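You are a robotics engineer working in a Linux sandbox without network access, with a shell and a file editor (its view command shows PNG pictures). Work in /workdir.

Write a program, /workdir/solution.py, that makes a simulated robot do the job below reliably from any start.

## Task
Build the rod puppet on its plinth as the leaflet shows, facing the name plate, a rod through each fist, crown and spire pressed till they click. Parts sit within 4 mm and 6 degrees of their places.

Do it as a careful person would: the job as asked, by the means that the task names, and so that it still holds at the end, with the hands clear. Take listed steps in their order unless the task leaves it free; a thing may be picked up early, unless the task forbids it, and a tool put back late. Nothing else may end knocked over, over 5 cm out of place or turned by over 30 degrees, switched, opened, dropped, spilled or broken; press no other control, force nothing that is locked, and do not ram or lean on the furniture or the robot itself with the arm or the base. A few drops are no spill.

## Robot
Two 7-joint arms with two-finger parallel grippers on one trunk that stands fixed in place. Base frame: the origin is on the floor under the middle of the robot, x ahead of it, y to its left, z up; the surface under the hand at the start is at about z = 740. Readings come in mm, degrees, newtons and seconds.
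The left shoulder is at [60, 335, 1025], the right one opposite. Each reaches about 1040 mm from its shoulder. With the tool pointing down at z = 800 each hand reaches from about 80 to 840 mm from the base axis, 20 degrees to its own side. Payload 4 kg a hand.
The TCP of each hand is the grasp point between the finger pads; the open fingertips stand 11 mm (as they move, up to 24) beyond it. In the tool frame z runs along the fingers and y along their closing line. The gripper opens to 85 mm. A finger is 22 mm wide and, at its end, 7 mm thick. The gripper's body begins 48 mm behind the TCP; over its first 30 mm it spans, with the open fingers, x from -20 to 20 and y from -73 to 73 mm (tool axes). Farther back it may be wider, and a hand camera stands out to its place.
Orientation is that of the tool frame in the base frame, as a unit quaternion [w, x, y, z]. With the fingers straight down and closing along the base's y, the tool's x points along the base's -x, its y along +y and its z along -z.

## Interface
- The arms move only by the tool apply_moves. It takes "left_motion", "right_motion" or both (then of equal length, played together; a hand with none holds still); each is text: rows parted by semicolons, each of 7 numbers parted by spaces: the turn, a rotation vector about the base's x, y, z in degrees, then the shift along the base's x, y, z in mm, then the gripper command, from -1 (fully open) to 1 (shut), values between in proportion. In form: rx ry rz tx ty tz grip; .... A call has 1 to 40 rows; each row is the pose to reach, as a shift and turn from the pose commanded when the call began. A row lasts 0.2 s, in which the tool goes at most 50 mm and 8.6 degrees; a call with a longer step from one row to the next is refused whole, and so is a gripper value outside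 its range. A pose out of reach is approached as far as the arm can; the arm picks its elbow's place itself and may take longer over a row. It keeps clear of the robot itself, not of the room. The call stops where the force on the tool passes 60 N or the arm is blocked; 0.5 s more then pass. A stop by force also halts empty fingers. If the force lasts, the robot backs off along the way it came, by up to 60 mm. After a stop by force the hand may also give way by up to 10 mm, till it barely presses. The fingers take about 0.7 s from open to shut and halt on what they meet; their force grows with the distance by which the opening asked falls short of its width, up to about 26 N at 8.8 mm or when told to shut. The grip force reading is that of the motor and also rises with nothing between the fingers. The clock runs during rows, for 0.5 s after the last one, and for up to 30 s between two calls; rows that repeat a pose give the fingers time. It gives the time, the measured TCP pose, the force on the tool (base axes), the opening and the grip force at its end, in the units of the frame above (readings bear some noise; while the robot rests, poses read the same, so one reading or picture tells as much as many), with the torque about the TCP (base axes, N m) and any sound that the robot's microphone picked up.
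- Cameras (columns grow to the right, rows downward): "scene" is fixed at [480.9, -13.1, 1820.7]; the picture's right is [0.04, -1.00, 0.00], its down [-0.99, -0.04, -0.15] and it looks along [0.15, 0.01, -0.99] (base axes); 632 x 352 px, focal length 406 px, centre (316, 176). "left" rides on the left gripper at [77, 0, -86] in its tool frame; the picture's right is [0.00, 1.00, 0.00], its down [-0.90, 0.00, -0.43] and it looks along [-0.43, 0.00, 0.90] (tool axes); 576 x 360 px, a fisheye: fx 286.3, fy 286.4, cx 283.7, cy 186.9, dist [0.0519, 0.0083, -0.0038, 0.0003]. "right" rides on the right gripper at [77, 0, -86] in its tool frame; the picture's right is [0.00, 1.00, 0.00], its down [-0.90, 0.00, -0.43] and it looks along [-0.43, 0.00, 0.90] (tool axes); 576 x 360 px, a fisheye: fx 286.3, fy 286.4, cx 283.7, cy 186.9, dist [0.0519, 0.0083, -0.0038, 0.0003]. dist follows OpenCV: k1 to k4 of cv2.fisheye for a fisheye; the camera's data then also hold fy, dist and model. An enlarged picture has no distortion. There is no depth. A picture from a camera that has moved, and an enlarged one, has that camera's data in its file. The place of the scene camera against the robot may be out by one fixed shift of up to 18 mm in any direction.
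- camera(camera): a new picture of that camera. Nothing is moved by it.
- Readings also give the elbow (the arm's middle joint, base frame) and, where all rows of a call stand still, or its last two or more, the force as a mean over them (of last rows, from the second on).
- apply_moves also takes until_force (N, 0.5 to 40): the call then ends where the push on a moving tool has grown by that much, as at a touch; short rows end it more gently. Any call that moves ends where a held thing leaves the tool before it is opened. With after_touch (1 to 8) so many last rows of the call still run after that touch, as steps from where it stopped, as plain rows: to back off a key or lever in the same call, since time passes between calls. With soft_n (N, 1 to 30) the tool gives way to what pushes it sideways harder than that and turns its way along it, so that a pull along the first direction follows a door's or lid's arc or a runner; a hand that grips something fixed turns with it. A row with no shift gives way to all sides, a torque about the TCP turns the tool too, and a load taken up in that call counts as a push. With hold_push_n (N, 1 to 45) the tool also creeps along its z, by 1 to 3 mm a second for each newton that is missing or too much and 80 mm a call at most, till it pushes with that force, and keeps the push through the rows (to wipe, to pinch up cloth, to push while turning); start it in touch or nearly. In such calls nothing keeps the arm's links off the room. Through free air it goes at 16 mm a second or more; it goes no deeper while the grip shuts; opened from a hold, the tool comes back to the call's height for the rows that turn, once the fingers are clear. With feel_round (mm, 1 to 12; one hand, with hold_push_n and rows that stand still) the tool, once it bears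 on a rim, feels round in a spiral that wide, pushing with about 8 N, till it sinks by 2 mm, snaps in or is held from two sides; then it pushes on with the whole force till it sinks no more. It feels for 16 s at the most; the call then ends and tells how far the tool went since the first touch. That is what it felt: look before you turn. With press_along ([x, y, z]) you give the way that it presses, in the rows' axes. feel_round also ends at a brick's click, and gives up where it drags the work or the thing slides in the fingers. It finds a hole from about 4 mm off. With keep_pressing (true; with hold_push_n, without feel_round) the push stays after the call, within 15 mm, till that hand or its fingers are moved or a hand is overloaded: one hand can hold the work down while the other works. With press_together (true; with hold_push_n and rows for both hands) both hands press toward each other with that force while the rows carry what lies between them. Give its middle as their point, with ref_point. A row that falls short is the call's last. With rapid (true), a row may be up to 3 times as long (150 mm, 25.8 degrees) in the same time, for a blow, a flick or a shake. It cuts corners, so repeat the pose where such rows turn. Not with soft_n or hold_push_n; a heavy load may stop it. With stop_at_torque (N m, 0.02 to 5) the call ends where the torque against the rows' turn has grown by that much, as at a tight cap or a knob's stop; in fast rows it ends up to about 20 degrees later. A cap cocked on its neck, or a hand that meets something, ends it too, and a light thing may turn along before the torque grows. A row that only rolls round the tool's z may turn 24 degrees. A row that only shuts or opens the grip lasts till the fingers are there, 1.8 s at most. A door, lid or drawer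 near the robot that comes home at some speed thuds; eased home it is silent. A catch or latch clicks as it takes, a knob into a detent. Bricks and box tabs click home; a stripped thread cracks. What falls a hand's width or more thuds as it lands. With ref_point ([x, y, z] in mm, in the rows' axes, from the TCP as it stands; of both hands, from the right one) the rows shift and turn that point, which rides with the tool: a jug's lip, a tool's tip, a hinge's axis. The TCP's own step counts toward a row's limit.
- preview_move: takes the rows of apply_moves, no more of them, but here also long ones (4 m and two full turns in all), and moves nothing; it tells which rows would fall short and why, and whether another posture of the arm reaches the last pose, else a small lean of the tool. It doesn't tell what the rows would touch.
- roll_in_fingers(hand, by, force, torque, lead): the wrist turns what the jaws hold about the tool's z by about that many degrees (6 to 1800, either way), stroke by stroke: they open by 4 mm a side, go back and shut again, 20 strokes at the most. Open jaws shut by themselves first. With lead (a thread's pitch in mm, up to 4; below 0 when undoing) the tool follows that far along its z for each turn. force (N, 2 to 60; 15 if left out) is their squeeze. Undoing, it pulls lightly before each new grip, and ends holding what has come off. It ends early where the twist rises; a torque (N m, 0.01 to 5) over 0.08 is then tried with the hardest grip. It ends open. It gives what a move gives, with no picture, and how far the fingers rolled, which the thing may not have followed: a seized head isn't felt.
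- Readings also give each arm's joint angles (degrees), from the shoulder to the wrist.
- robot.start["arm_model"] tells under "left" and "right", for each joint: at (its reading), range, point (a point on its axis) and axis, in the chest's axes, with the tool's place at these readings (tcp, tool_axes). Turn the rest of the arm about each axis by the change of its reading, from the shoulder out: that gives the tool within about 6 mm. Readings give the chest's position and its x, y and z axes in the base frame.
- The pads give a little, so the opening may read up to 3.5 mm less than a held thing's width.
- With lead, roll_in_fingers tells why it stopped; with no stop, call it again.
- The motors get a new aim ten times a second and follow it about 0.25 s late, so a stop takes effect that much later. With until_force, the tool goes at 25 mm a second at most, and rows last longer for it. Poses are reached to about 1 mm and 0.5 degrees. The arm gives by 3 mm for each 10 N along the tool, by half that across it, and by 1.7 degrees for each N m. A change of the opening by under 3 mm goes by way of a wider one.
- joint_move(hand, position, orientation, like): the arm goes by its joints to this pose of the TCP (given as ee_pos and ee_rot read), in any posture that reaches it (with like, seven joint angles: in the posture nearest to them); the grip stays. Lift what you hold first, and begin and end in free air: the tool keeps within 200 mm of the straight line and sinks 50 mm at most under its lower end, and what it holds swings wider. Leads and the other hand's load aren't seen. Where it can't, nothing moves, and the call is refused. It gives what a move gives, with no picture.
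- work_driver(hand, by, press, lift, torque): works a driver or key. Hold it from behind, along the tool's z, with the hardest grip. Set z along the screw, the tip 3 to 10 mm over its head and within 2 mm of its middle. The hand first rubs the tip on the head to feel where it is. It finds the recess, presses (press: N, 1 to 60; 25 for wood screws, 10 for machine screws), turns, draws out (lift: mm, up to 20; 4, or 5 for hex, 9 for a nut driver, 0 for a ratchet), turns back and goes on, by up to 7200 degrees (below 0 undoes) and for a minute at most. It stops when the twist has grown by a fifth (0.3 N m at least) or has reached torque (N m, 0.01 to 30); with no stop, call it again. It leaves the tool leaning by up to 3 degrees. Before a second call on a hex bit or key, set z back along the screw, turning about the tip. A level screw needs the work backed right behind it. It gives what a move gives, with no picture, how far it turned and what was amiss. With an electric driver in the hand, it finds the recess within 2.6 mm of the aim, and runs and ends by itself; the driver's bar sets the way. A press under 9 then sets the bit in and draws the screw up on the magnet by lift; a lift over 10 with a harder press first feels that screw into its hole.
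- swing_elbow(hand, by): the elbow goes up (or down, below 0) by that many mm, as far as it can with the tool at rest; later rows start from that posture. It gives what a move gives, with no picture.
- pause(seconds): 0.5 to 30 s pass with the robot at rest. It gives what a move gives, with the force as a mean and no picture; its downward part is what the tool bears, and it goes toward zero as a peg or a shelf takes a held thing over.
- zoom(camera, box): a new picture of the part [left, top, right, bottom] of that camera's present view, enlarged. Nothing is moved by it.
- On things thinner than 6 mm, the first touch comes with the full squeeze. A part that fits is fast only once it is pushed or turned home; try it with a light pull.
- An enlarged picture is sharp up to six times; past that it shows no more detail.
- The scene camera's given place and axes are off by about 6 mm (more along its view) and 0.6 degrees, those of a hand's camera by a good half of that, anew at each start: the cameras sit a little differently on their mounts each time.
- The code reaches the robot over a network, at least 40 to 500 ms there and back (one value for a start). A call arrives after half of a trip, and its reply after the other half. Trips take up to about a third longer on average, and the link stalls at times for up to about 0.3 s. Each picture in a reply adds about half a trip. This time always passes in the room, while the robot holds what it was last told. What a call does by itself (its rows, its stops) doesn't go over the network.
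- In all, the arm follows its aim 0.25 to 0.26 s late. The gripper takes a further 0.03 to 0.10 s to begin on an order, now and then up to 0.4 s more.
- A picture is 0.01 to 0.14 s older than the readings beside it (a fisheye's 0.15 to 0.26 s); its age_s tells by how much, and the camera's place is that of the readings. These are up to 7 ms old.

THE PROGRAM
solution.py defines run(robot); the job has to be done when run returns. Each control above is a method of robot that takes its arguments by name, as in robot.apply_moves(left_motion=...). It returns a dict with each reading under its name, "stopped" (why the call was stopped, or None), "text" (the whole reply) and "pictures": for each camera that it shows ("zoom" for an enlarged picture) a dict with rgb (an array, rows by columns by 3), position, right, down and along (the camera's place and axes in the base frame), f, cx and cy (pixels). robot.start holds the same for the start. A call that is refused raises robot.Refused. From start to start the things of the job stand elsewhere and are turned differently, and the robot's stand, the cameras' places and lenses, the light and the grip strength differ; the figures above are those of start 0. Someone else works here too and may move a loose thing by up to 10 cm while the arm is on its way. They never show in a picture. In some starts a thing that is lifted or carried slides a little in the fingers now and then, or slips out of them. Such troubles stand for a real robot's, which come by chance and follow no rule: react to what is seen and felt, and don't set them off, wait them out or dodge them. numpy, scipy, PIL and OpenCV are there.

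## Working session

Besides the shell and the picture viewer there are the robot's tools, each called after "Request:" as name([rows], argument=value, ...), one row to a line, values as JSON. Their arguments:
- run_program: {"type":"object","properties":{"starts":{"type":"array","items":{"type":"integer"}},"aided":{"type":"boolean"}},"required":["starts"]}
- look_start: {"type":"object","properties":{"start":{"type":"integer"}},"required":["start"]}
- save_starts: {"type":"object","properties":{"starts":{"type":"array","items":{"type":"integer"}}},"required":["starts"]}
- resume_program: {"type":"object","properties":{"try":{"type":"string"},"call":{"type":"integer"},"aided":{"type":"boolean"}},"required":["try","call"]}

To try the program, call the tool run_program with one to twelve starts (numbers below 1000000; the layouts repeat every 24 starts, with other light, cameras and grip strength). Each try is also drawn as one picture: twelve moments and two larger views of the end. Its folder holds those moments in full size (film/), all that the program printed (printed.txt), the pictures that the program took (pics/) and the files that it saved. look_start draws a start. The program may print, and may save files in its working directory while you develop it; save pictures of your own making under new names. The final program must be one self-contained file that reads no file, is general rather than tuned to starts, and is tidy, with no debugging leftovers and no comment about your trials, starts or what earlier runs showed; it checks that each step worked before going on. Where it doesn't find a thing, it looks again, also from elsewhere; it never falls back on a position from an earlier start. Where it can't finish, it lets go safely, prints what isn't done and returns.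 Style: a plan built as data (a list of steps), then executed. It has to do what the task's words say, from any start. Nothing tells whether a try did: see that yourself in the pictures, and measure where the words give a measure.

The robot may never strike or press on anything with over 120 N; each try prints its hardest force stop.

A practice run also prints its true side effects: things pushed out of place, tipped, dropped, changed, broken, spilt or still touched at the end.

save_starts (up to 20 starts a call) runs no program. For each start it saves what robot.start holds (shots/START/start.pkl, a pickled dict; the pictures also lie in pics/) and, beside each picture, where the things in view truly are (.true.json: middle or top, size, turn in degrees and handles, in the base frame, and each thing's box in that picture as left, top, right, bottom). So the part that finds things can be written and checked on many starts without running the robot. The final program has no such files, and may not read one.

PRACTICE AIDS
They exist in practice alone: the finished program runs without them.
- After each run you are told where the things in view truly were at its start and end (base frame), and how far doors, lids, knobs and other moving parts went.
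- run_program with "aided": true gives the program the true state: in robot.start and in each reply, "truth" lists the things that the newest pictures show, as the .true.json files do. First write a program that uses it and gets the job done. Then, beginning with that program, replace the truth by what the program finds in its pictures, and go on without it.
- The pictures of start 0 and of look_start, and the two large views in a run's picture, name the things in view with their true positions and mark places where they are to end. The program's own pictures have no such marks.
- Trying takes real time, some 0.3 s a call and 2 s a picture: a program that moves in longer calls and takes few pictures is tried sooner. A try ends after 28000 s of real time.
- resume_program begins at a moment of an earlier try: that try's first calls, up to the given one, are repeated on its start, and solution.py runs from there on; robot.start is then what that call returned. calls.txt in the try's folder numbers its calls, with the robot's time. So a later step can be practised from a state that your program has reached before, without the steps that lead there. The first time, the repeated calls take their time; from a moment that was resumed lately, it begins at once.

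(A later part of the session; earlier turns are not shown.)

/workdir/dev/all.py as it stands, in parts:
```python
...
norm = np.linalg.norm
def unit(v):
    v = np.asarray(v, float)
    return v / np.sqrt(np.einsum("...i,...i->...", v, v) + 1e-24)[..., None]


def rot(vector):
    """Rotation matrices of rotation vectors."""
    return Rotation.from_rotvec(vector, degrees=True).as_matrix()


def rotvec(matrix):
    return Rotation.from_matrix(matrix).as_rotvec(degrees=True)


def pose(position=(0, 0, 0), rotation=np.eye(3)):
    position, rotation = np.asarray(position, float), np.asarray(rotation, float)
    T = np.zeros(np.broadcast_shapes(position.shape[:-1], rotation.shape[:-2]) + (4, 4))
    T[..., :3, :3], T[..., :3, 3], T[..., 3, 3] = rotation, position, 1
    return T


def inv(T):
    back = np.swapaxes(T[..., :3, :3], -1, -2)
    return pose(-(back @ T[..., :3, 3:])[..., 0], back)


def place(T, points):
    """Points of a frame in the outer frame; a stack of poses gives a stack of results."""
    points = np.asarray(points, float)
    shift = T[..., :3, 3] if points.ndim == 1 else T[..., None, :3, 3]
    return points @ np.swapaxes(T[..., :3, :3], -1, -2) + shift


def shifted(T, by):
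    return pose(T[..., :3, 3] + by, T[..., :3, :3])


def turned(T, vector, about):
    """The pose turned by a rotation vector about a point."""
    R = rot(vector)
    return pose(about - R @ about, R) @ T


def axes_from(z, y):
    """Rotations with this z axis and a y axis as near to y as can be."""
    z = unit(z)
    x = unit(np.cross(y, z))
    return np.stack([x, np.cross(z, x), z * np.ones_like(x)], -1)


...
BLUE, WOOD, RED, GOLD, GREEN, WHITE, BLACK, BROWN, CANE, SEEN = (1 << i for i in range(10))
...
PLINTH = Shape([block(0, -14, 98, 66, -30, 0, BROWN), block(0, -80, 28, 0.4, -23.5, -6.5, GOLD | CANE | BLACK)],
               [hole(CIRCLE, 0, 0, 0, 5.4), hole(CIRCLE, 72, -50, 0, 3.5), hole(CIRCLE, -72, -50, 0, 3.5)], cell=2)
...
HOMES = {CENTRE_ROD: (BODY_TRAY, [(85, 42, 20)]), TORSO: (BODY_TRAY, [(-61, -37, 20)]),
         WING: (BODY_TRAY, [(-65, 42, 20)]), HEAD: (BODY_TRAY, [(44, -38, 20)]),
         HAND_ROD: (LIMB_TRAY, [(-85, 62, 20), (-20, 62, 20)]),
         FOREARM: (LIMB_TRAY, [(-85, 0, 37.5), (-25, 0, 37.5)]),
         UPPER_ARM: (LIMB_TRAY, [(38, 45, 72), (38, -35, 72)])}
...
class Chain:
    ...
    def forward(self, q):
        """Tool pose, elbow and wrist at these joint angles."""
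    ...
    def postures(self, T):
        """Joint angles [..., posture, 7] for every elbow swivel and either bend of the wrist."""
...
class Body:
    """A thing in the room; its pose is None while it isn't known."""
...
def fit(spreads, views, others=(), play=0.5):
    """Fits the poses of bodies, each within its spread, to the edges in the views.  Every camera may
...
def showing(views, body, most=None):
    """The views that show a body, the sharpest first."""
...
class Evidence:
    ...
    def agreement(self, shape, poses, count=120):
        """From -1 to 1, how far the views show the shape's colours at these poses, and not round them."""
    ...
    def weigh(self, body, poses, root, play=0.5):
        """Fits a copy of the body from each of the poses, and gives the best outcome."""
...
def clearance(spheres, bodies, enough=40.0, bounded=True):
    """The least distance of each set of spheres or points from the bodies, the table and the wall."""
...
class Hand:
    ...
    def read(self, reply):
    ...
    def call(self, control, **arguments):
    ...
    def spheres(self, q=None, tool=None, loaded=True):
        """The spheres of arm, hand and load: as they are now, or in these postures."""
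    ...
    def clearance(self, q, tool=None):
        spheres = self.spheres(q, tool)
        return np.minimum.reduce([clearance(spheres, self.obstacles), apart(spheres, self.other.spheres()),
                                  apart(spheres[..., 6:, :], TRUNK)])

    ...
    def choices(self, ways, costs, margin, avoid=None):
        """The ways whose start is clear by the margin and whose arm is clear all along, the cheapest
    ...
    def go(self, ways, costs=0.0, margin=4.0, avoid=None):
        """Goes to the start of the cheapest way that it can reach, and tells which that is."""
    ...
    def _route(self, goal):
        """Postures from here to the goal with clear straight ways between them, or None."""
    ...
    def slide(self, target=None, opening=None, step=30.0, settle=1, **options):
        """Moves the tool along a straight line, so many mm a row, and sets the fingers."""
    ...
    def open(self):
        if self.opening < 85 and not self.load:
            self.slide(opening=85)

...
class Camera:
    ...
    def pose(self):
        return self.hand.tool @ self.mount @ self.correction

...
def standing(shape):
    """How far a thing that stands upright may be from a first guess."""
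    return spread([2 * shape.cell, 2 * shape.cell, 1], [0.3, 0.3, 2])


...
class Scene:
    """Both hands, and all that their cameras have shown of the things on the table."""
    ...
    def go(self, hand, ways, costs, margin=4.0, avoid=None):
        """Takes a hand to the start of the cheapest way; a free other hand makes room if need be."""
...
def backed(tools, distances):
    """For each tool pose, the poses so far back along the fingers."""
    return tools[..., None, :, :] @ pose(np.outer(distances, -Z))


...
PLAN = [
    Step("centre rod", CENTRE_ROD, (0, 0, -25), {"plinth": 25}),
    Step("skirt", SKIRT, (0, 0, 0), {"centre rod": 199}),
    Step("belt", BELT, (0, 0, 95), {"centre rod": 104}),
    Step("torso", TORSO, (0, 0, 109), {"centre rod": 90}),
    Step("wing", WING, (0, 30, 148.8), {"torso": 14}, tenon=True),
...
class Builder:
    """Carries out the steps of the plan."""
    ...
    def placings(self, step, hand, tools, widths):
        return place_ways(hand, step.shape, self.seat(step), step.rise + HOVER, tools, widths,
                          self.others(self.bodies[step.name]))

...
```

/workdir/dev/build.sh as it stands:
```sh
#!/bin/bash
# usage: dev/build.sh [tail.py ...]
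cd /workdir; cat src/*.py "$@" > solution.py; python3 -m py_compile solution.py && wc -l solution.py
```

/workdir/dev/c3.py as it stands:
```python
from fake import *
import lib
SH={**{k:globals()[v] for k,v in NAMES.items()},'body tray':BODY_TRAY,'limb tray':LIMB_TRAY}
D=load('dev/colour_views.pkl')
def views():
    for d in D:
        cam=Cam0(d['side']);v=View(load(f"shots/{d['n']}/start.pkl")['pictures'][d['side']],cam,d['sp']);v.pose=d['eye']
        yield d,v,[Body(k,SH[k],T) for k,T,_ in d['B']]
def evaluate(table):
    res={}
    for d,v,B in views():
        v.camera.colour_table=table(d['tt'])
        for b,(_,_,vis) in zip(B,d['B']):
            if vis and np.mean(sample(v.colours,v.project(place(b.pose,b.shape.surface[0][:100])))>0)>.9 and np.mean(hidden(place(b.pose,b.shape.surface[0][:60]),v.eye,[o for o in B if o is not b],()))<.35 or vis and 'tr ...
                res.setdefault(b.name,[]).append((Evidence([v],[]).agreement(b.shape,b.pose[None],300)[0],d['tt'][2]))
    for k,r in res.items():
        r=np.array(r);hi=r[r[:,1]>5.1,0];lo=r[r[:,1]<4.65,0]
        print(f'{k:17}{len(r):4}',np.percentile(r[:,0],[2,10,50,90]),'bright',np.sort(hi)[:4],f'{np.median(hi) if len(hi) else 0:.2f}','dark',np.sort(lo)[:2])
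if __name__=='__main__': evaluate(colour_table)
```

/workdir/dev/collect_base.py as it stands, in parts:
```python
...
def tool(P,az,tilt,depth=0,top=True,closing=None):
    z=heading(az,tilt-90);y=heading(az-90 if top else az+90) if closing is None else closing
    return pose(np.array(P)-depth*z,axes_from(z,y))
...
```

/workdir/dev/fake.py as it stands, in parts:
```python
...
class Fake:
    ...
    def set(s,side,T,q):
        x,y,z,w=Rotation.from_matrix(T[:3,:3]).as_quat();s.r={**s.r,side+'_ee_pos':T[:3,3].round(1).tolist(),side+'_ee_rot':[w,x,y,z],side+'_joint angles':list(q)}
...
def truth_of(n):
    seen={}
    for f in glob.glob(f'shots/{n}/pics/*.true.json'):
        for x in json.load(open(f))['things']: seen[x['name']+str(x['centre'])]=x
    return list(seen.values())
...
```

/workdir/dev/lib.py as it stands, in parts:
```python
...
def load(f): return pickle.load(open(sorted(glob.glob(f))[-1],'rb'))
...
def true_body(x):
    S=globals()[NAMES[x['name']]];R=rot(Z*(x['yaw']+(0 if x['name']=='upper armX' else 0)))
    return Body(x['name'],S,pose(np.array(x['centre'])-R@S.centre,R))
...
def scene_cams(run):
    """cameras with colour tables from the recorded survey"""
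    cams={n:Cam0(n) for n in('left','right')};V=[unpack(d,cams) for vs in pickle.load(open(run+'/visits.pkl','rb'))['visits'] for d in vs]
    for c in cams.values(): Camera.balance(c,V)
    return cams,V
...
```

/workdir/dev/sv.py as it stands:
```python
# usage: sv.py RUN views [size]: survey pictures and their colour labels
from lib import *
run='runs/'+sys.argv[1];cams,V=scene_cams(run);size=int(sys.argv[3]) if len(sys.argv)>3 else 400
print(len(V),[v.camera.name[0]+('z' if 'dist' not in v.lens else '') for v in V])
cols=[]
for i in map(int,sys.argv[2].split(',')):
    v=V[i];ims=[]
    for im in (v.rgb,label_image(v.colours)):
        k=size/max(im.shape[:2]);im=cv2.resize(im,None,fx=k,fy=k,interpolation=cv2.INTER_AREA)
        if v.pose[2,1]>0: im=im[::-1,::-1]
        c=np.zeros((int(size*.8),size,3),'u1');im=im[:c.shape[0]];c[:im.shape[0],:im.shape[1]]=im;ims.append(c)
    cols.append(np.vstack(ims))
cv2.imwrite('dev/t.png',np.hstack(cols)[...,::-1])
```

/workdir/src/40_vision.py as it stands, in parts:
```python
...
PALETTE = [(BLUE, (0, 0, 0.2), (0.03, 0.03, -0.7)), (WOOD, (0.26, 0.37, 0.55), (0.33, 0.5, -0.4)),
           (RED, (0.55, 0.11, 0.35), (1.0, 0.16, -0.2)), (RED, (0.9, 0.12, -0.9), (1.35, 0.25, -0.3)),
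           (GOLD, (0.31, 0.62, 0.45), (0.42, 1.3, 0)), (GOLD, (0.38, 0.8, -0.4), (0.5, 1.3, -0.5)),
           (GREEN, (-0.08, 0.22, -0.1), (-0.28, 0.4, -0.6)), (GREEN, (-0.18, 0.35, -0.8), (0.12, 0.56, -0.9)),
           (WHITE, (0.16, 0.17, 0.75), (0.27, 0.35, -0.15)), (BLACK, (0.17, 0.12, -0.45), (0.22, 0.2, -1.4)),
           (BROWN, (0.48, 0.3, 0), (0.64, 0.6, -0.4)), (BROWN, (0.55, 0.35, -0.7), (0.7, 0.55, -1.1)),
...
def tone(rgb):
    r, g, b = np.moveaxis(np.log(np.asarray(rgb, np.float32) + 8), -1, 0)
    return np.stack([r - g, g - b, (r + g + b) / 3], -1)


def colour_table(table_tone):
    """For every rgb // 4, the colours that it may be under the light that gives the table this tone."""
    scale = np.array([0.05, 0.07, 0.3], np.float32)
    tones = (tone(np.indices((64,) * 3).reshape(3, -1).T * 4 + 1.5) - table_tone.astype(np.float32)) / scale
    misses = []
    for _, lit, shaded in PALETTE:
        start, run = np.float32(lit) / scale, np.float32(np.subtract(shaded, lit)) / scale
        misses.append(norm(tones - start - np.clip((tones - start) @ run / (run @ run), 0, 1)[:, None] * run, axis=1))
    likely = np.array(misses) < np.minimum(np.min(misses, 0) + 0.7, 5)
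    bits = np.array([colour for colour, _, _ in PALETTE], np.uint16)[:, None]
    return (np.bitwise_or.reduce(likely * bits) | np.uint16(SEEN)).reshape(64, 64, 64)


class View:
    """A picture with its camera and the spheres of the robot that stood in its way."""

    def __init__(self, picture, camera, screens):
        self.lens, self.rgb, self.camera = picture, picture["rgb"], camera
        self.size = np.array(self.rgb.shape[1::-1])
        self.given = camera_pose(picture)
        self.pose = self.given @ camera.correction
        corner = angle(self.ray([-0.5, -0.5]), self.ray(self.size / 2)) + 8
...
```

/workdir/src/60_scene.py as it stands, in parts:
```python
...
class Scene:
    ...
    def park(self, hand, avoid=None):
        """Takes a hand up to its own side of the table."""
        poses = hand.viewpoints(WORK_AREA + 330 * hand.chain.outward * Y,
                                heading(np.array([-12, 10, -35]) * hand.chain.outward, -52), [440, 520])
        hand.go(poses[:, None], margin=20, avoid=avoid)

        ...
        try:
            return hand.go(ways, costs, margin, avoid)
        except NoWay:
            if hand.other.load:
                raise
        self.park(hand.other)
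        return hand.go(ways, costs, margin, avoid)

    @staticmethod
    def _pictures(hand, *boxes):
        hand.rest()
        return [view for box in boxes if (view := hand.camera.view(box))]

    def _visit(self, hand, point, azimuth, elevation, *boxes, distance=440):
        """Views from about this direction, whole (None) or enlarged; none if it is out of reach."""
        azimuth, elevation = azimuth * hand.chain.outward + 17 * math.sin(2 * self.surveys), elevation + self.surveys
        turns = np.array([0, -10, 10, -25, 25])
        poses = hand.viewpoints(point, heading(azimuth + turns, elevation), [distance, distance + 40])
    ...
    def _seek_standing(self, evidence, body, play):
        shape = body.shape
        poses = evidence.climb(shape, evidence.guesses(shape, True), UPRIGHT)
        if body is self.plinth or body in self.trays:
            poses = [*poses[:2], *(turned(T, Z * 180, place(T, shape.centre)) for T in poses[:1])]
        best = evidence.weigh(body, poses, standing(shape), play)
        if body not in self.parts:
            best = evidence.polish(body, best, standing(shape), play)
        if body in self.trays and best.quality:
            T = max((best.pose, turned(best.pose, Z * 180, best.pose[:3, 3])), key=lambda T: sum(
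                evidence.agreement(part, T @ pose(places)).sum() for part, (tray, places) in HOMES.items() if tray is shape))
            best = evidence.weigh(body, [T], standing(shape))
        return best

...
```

```bash
cd /workdir; python3 - <<'EOF'
import re
s=open('src/40_vision.py').read()
old=s[s.index('def colour_table(table_tone):'):s.index('class View:')]
new='''def colour_table(table_tone):
    """For every rgb // 4, the colours that it may be under the light that gives the table this tone."""
    scale = np.array([0.05, 0.07, 0.3], np.float32)
    tones = tone(np.indices((64,) * 3).reshape(3, -1).T * 4 + 1.5) / scale
    misses = []
    for _, lit, shaded in PALETTE:
        logs = (table_tone + np.linspace(lit, shaded, 30)) @ [[2 / 3, -1 / 3, -1 / 3], [1 / 3, 1 / 3, -2 / 3], [1, 1, 1]]
        looks = tone(np.minimum(np.exp(logs) - 8, 254)) / scale
        misses.append(np.sqrt(abs(np.sum(tones ** 2, 1) + np.min(np.sum(looks ** 2, 1)[:, None] - 2 * looks @ tones.T, 0))))
    likely = np.array(misses) < np.minimum(np.min(misses, 0) + 0.7, 5)
    bits = np.array([colour for colour, _, _ in PALETTE], np.uint16)[:, None]
    return (np.bitwise_or.reduce(likely * bits) | np.uint16(SEEN)).reshape(64, 64, 64)


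'''
open('src/40_vision.py','w').write(s.replace(old,new))
EOF
time python3 dev/c3.py; python3 dev/sv.py 017_start2 0,6,9 440
```

```text
carved skirt      111 [0.41 0.52 0.61 0.67] bright [0.44 0.52 0.53 0.58] 0.60 dark [0.59 0.6 ]
painted torso      93 [0.23 0.36 0.47 0.52] bright [0.47 0.47 0.47 0.47] 0.51 dark [0.16 0.25]
gilt collar        97 [-0.44 -0.08  0.25  0.39] bright [-0.48 -0.29  0.14  0.21] 0.14 dark [0.13 0.2 ]
white-faced head  106 [-0.07  0.02  0.27  0.43] bright [-0.03 -0.01 -0.    0.01] 0.02 dark [0.15 0.15]
gilt crown        127 [-0.18 -0.12  0.06  0.25] bright [-0.26 -0.16 -0.13 -0.06] -0.03 dark [-0.06  0.  ]
crown spire       123 [0.46 0.54 0.67 0.72] bright [0.45 0.66 0.67 0.69] 0.71 dark [0.47 0.5 ]
body tray         127 [-0.13  0.12  0.22  0.32] bright [0.12 0.22 0.23 0.32] 0.33 dark [0.04 0.15]
limb tray         128 [0.07 0.15 0.28 0.41] bright [0.18 0.21 0.24 0.25] 0.28 dark [0.24 0.24]
carved belt       105 [0.26 0.33 0.42 0.53] bright [0.34 0.38 0.42 0.43] 0.44 dark [0.41 0.42]
forearm           225 [-0.2  -0.01  0.31  0.51] bright [-0.28 -0.27 -0.25 -0.2 ] -0.08 dark [0.18 0.31]
hand rod           54 [-0.39 -0.27 -0.12  0.13] bright [-0.35 -0.27] -0.31 dark [-0.2  -0.06]
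puppet plinth      13 [0.37 0.4  0.45 0.63] bright [0.66] 0.66 dark [0.43 0.45]
gilt back wing     72 [-0.41 -0.3  -0.02  0.15] bright [-0.11 -0.1  -0.03 -0.  ] -0.00 dark [-0.13 -0.07]
upper arm          59 [0.06 0.14 0.27 0.39] bright [0.14 0.16 0.28 0.36] 0.22 dark [0.16 0.25]
centre rod          1 [-0.07 -0.07 -0.07 -0.07] bright [] 0.00 dark []
21 ['l', 'r', 'l', 'lz', 'l', 'lz', 'lz', 'l', 'lz', 'lz', 'r', 'rz', 'r', 'rz', 'rz', 'r', 'rz', 'rz', 'rz', 'rz', 'rz']
real	1m13.547s
user	0m52.630s
sys	0m20.960s
```

View /workdir/dev/t.png

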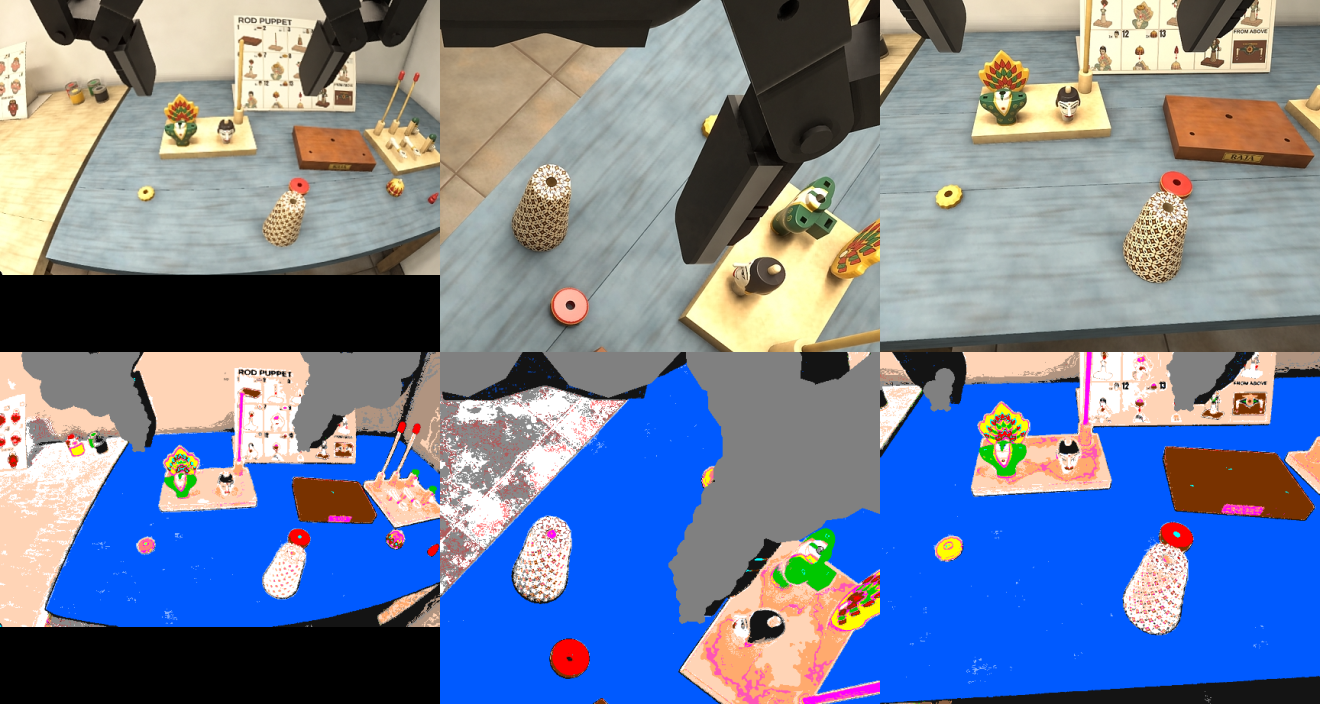

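```bash
cd /workdir; ls runs/*/visits*.pkl | tr '\n' ' '; cat > dev/t22.py <<'EOF'
from fake import *
for f in sorted(glob.glob('runs/01[4-7]*/visits.pkl')):
    run=os.path.dirname(f);n=int(run.split('start')[1]);cams,V=scene_cams(run)
    P=true_body(next(x for x in truth_of(n%24) if x['name']=='puppet plinth'))
    V=V[:18];out=[]
    for most in (5,None):
        m=[]
        for T in (P.pose,turned(P.pose,Z*180,P.centre)):
            b=Body('p',PLINTH,T);r=fit({b:standing(PLINTH)},showing(V,b,most),[],4)[b];m.append(r.match)
        out.append(np.round(m,3))
    print(run,*out,flush=True)
EOF
python3 dev/t22.py
```

```text
runs/014_start19/visits.pkl runs/014_start9/visits.pkl runs/015_start5/visits.pkl runs/015_start9/visits.pkl runs/016_start3/visits.pkl runs/016_start3/visits2.pkl runs/016_start9/visits.pkl runs/016_start9/visits2.pkl runs/017_start0/visits.pkl runs/017_start11/visits.pkl runs/017_start2/visits.pkl runs/017_start23/visits.pkl runs/017_start8/visits.pkl runs/017_start9/visits.pkl runs/017_start9/visits2.pkl runs/017_start9/visits3.pkl runs/014_start19 [0.92 0.87] [0.93 0.88]
runs/014_start9 [0.88 0.83] [0.91 0.86]
runs/015_start5 [0.92 0.79] [0.92 0.88]
runs/015_start9 [0.89 0.82] [0.91 0.86]
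runs/016_start3 [0.84 0.65] [0.84 0.79]
runs/016_start9 [0.89 0.82] [0.9  0.85]
runs/017_start0 [0.91 0.87] [0.92 0.88]
runs/017_start11 [0.92 0.87] [0.91 0.87]
runs/017_start2 [0.96 0.9 ] [0.94 0.89]
runs/017_start23 [0.91 0.85] [0.92 0.88]
runs/017_start8 [0.94 0.88] [0.93 0.88]
runs/017_start9 [0.89 0.83] [0.91 0.85]
```

```bash
cd /workdir; python3 - <<'EOF'
s=open('src/60_scene.py').read()
old=s[s.index("        if body in self.trays and best.quality:"):s.index("    @staticmethod\n    def _seek_lying")]
new='''        if best.quality and (body is self.plinth or body in self.trays):
            either = best.pose, turned(best.pose, Z * 180, place(best.pose, shape.centre))
            best = evidence.weigh(body, [max(either, key=lambda T: self._rightness(evidence, shape, T, play))], standing(shape))
        return best

    @staticmethod
    def _rightness(evidence, shape, T, play):
        """How well a board is turned: the plinth shows it by its holes and plate, a tray by its load."""
        board = Body("", shape, T)
        if shape is PLINTH:
            return fit({board: standing(shape)}, showing(evidence.views, board), evidence.known, play)[board].match
        return sum(evidence.agreement(part, T @ pose(places)).sum() for part, (tray, places) in HOMES.items() if tray is shape)

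'''
s=s.replace(old,new).replace("key=lambda T: self._rightness(evidence, shape, T, play))], standing(shape))","key=lambda T: self._rightness(evidence, shape, T, play))],\n                                  standing(shape), play)")
open('src/60_scene.py','w').write(s)
EOF
cat > dev/t23.py <<'EOF'
from fake import *
def restore(run,k):
    run=f'runs/{run}';robot=Fake(int(run.split('start')[1])%24);b=Builder(robot);sc=b.scene;st=load(f'{run}/state_{k:02}.pkl')
    for x in sc.things+[sc.unseen]: x.pose=st['poses'][x.name]
    sc.built=[b.bodies[n] for n in st['built']];sc.table=st['table'];return robot,b,sc
if __name__=='__main__':
  for run,k,side,q,look in (('017_start8',7,0,[-24,54,-12,79,-58,93,66],None),('017_start23',4,1,[-36,29,-55,75,-30,71,80],None)):
    robot,b,sc=restore(run,k);h=sc.hands[side];print(h.chain.limits.tolist())
    d=load(f'runs/{run}/looks/*.pkl');step=PLAN[k];part=b.bodies[step.name]
    import re
    g=[l for l in open(f'runs/{run}/log.txt') if 'grasp at' in l][-1];p,z,y=[np.array(x.split(),float) for x in re.findall(r'\[([^]]*)\]',g)[:3]];w=float(re.search(r'w=([0-9.]+)',g)[1])
    G=pose(p,axes_from(z,y));sc.park(h.other);T=backed(h.chain.forward(np.array(q,float))[0],[-65])[0];Q=h.chain.postures(T);q=Q[norm(Q-q,axis=1).argmin()]
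    robot.set(h.side,T,q);robot.r[h.side+'_width']=w;h.load=part;h.hold=inv(G);h.read(robot.r);h.aim=h.tool
    ways,costs=(v[0] for v in b.placings(step,h,G[None],[w]));print(costs,'now',q.round(),h.clearance(h.q,h.tool))
    for i,qq,_ in itertools.islice(h.choices(ways,costs,4,h.other.spheres()),6):
        t=time.time();r=h._route(qq[0]);print(qq[0].round(),h.clearance(qq[0]),r and len(r),round(time.time()-t,1))
EOF
python3 dev/t23.py
```

```text
[[-175.0, 175.0], [-126.0, 126.0], [-175.0, 175.0], [2.0, 145.0], [-175.0, 175.0], [-117.0, 117.0], [-175.0, 175.0]]
[0.02] now [-19.  53. -13.  85. -62.  86.  69.] 40.0
[ -9.  63. -33. 109.  30. -65. -71.] 14.584296745971415 None 2.8
[-14.  68. -43. 109.  30. -60. -62.] 14.584296745971493 None 1.5
[[-175.0, 175.0], [-126.0, 126.0], [-175.0, 175.0], [2.0, 145.0], [-175.0, 175.0], [-117.0, 117.0], [-175.0, 175.0]]
[0.02] now [-30.  31. -54.  80. -29.  61.  80.] 40.0
[-17.  57. -36.  55. -33.  64.  92.] 16.472212917630667 3 1.9
[-13.  55. -24.  55. -44.  68.  96.] 16.472212917630966 3 0.2
```

```bash
cd /workdir; python3 dev/v.py 017_start9 45 after 0,1,2,3 345
```

```text
(no output)
```

View /workdir/dev/t.png

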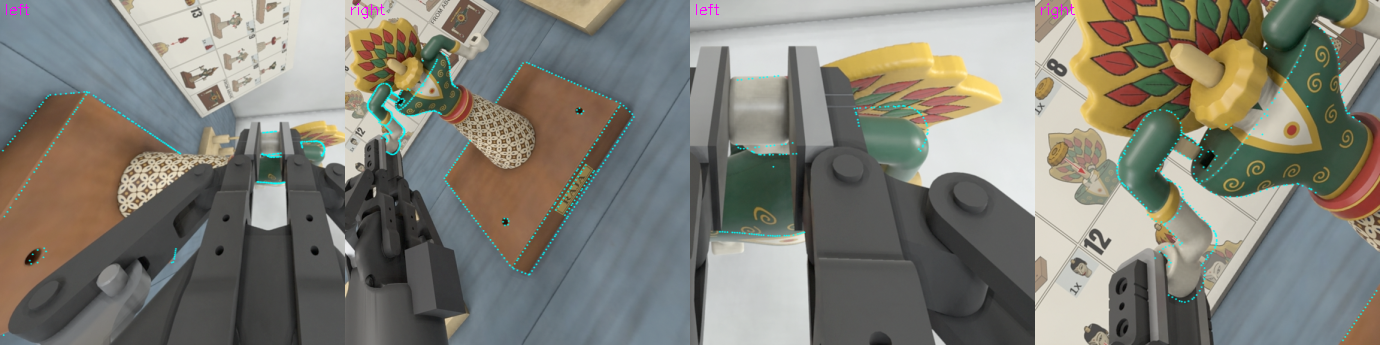

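```bash
cd /workdir; cat > dev/exp1.py <<'EOF'
import pickle
def run(robot):
    sc=Scene(robot,[]);rec=[];rng=np.random.default_rng(int(robot.start['left_ee_pos'][0]))
    for trial,(k,z) in enumerate(((1,(0.3,0.3,-0.9)),(0,(0.75,-0.65,0)),(1,(0.2,0.83,-0.5)))):
        h=sc.hands[k];sc.park(h.other)
        T=pose([640,-20,1120],axes_from(unit(z),unit(np.cross(z,Z)))@rot(Z*np.arange(0,360,90.)[:,None]))
        h.go(T[:,None]);base=h.aim
        for mode in ('open','open','half','half','dither','full'):
            want=shifted(base,np.r_[rng.normal(size=2)*2,0]);h.slide(shifted(want,[*rng.normal(size=2)*2,35]),step=10);row=[]
            for i,z_ in enumerate((12,7,4,2,1,-3,-6,-14)):
                goal=shifted(want,z_*Z);miss=(goal-h.tool)[:3,3]
                if i==0: aim=goal
                else:
                    gain={'open':i==1,'half':.6*(i<5),'dither':i==1,'full':i<5}[mode]
                    aim=pose([*(h.aim[:2,3]+gain*miss[:2]*(norm(miss[:2])>.25)),goal[2,3]],h.aim[:3,:3])
                if mode=='dither' and i in(1,2):
                    d=(aim-h.aim)[:3,3];rows=[[0,0,0,*(d+a*np.array([np.cos(t),np.sin(t),0])),-1] for a,t in zip(np.linspace(2,0,12),np.arange(12)*np.pi/2)]
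                    h.call(robot.apply_moves,**{h.side+'_motion':';'.join(' '.join(f'{v:.3f}' for v in r) for r in rows)});h.aim=aim;r={'stopped':None}
                else: r=h.slide(aim,step=3 if i==0 else 1,until_force=[1,1.5,2][trial])
                row.append(np.r_[(h.tool-goal)[:3,3],(h.aim-goal)[:3,3],rotvec(h.tool[:3,:3]@goal[:3,:3].T),bool(r['stopped'])])
            rec.append((trial,mode,np.array(row)));pickle.dump(rec,open('rec.pkl','wb'))
EOF
dev/build.sh dev/exp1.py
```

```text
2283 solution.py
```

Request:
run_program(starts=[9,2], aided=true)

```text
start 9: the program ran to its end; ended at 323 s after 171 calls; force stops 0; side effects: none; picture: runs/020_start9/film.png
truly, at the start (base frame, mm): puppet plinth middle [710.0, -63.0, 755.0], turned -100.0 degrees; centre rod middle [819.0, 116.0, 872.0], turned -103.0 degrees; carved skirt middle [608.0, 113.0, 787.0], turned -87.0 degrees; carved belt middle [514.0, -41.0, 747.0], turned -121.0 degrees; painted torso middle [785.0, 273.0, 790.0], turned -103.0 degrees; gilt back wing middle [853.0, 262.0, 799.0], turned -103.0 degrees; gilt collar middle [578.0, 297.0, 746.0], turned 46.0 degrees; white-faced head middle [746.0, 175.0, 793.0], turned -103.0 degrees; upper arm middle [760.0, -448.0, 795.0], turned -111.0 degrees; forearm middle [743.0, -286.0, 776.0], turned -111.0 degrees; hand rod middle [828.0, -319.0, 860.0], turned -111.0 degrees; upper arm middle [685.0, -419.0, 795.0], turned -111.0 degrees; forearm middle [721.0, -342.0, 776.0], turned -111.0 degrees; hand rod middle [805.0, -379.0, 860.0], turned -111.0 degrees; gilt crown middle [483.0, -125.0, 760.0], turned 54.0 degrees; crown spire middle [547.0, -341.0, 756.0], turned 126.0 degrees
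truly, at the end (base frame, mm): puppet plinth middle [710.0, -63.0, 755.0], turned -100.0 degrees; centre rod middle [819.0, 116.0, 872.0], turned -103.0 degrees; carved skirt middle [608.0, 113.0, 787.0], turned -87.0 degrees; carved belt middle [514.0, -41.0, 747.0], turned -121.0 degrees; painted torso middle [785.0, 273.0, 790.0], turned -103.0 degrees; gilt back wing middle [853.0, 262.0, 799.0], turned -103.0 degrees; gilt collar middle [578.0, 297.0, 746.0], turned 46.0 degrees; white-faced head middle [746.0, 175.0, 793.0], turned -103.0 degrees; upper arm middle [760.0, -448.0, 795.0], turned -111.0 degrees; forearm middle [743.0, -286.0, 776.0], turned -111.0 degrees; hand rod middle [828.0, -319.0, 860.0], turned -111.0 degrees; upper arm middle [685.0, -419.0, 795.0], turned -111.0 degrees; forearm middle [721.0, -342.0, 776.0], turned -111.0 degrees; hand rod middle [805.0, -379.0, 860.0], turned -111.0 degrees; gilt crown middle [483.0, -125.0, 760.0], turned 54.0 degrees; crown spire middle [547.0, -341.0, 756.0], turned 126.0 degrees

start 2: the program ran to its end; ended at 315 s after 171 calls; force stops 0; side effects: none; picture: runs/020_start2/film.png
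truly, at the start (base frame, mm): puppet plinth middle [712.0, -63.0, 755.0], turned -108.0 degrees; centre rod middle [864.0, 149.0, 872.0], turned -98.0 degrees; carved skirt middle [549.0, 151.0, 787.0], turned -64.0 degrees; carved belt middle [629.0, 78.0, 747.0], turned 94.0 degrees; painted torso middle [814.0, 302.0, 790.0], turned -98.0 degrees; gilt back wing middle [884.0, 298.0, 799.0], turned -98.0 degrees; gilt collar middle [679.0, 393.0, 746.0], turned 24.0 degrees; white-faced head middle [786.0, 200.0, 793.0], turned -98.0 degrees; upper arm middle [691.0, -384.0, 795.0], turned -97.0 degrees; forearm middle [636.0, -231.0, 776.0], turned -97.0 degrees; hand rod middle [727.0, -242.0, 860.0], turned -97.0 degrees; upper arm middle [612.0, -373.0, 795.0], turned -97.0 degrees; forearm middle [629.0, -290.0, 776.0], turned -97.0 degrees; hand rod middle [719.0, -307.0, 860.0], turned -97.0 degrees; gilt crown middle [551.0, -154.0, 760.0], turned 132.0 degrees; crown spire middle [481.0, -245.0, 756.0], turned -55.0 degrees
truly, at the end (base frame, mm): puppet plinth middle [712.0, -63.0, 755.0], turned -108.0 degrees; centre rod middle [864.0, 149.0, 872.0], turned -98.0 degrees; carved skirt middle [549.0, 151.0, 787.0], turned -64.0 degrees; carved belt middle [629.0, 78.0, 747.0], turned 94.0 degrees; painted torso middle [814.0, 302.0, 790.0], turned -98.0 degrees; gilt back wing middle [884.0, 298.0, 799.0], turned -98.0 degrees; gilt collar middle [679.0, 393.0, 746.0], turned 24.0 degrees; white-faced head middle [786.0, 200.0, 793.0], turned -98.0 degrees; upper arm middle [691.0, -384.0, 795.0], turned -97.0 degrees; forearm middle [636.0, -231.0, 776.0], turned -97.0 degrees; hand rod middle [727.0, -242.0, 860.0], turned -97.0 degrees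; upper arm middle [612.0, -373.0, 795.0], turned -97.0 degrees; forearm middle [629.0, -290.0, 776.0], turned -97.0 degrees; hand rod middle [719.0, -307.0, 860.0], turned -97.0 degrees; gilt crown middle [551.0, -154.0, 760.0], turned 132.0 degrees; crown spire middle [481.0, -245.0, 756.0], turned -55.0 degrees
```

```bash
cd /workdir; python3 - <<'EOF'
import pickle,glob,numpy as np
for f in sorted(glob.glob('runs/018*/rec.pkl')):
    for t,m,r in pickle.load(open(f,'rb')):
        print(t,f'{m:6}',' '.join(f'({a:4.1f}{b:5.1f}){"!" if s else ""}' for a,b,s in r[:,[0,1,9]]),'z',np.round(r[[3,7],2],1),'rot',np.round(np.linalg.norm(r[[0,7],6:9],axis=1),1))
EOF
```

```text
(no output)
```

```bash
cd /workdir; wc -l src/*.py; ls dev runs; cat dev/exp1.py
```

```text
    21 src/00_head.py
    85 src/10_geom.py
   170 src/20_shapes.py
   103 src/25_models.py
    76 src/30_kin.py
   364 src/40_vision.py
   180 src/45_search.py
    79 src/50_room.py
   268 src/55_hand.py
   235 src/60_scene.py
   145 src/65_grasps.py
    47 src/90_plan.py
   489 src/95_work.py
  2262 total
dev:
all.py
base.py
build.sh
c1.py
c2.py
c3.py
collect_base.py
collect_survey.py
colour_feat.pkl
colour_rows.pkl
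colour_views.pkl
common.py
dev.json
exp1.py
fake.py
found_15.pkl
found_17.pkl
found_19.pkl
g.py
hist.py
kin_test.py
lib.py
log.sh
m0.png
m1.png
m1.py
m2.png
m2.py
m3.png
mont.py
ortho.py
par.sh
rect.py
refine.py
replay.py
show_parts.py
showpart.py
smoke.py
survey_poses.pkl
sv.py
t.png
t.py
t1.py
t10.py
t11.py
t12.py
t13.py
t14.py
t15.py
t16.py
t17.py
t18.py
t19.py
t2.png
t2.py
t20.py
t21.py
t22.py
t23.py
t3.py
t4.py
t5.py
t6.py
t7.py
t8.py
t9.py
t_12.png
t_15.png
t_17.png
t_19.png
tail.py
tile.py
v.py

runs:
002_start1
004_start0
005_start0
006_start2
007_start2
008_start2
008_start3
008_start4
008_start5
009_start11
009_start19
009_start2
009_start23
009_start8
009_start9
010_start15
010_start19
011_start0
011_start10
011_start12
011_start14
011_start17
011_start3
011_start9
012_start19
012_start9
013_start19
013_start9
014_start19
014_start9
015_start5
015_start9
016_start3
016_start9
017_start0
017_start11
017_start2
017_start23
017_start8
017_start9
020_start2
020_start9
import pickle
def run(robot):
    sc=Scene(robot,[]);rec=[];rng=np.random.default_rng(int(robot.start['left_ee_pos'][0]))
    for trial,(k,z) in enumerate(((1,(0.3,0.3,-0.9)),(0,(0.75,-0.65,0)),(1,(0.2,0.83,-0.5)))):
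        h=sc.hands[k];sc.park(h.other)
        T=pose([640,-20,1120],axes_from(unit(z),unit(np.cross(z,Z)))@rot(Z*np.arange(0,360,90.)[:,None]))
        h.go(T[:,None]);base=h.aim
        for mode in ('open','open','half','half','dither','full'):
            want=shifted(base,np.r_[rng.normal(size=2)*2,0]);h.slide(shifted(want,[*rng.normal(size=2)*2,35]),step=10);row=[]
            for i,z_ in enumerate((12,7,4,2,1,-3,-6,-14)):
                goal=shifted(want,z_*Z);miss=(goal-h.tool)[:3,3]
                if i==0: aim=goal
                else:
                    gain={'open':i==1,'half':.6*(i<5),'dither':i==1,'full':i<5}[mode]
                    aim=pose([*(h.aim[:2,3]+gain*miss[:2]*(norm(miss[:2])>.25)),goal[2,3]],h.aim[:3,:3])
                if mode=='dither' and i in(1,2):
                    d=(aim-h.aim)[:3,3];rows=[[0,0,0,*(d+a*np.array([np.cos(t),np.sin(t),0])),-1] for a,t in zip(np.linspace(2,0,12),np.arange(12)*np.pi/2)]
                    h.call(robot.apply_moves,**{h.side+'_motion':';'.join(' '.join(f'{v:.3f}' for v in r) for r in rows)});h.aim=aim;r={'stopped':None}
                else: r=h.slide(aim,step=3 if i==0 else 1,until_force=[1,1.5,2][trial])
                row.append(np.r_[(h.tool-goal)[:3,3],(h.aim-goal)[:3,3],rotvec(h.tool[:3,:3]@goal[:3,:3].T),bool(r['stopped'])])
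            rec.append((trial,mode,np.array(row)));pickle.dump(rec,open('rec.pkl','wb'))
```

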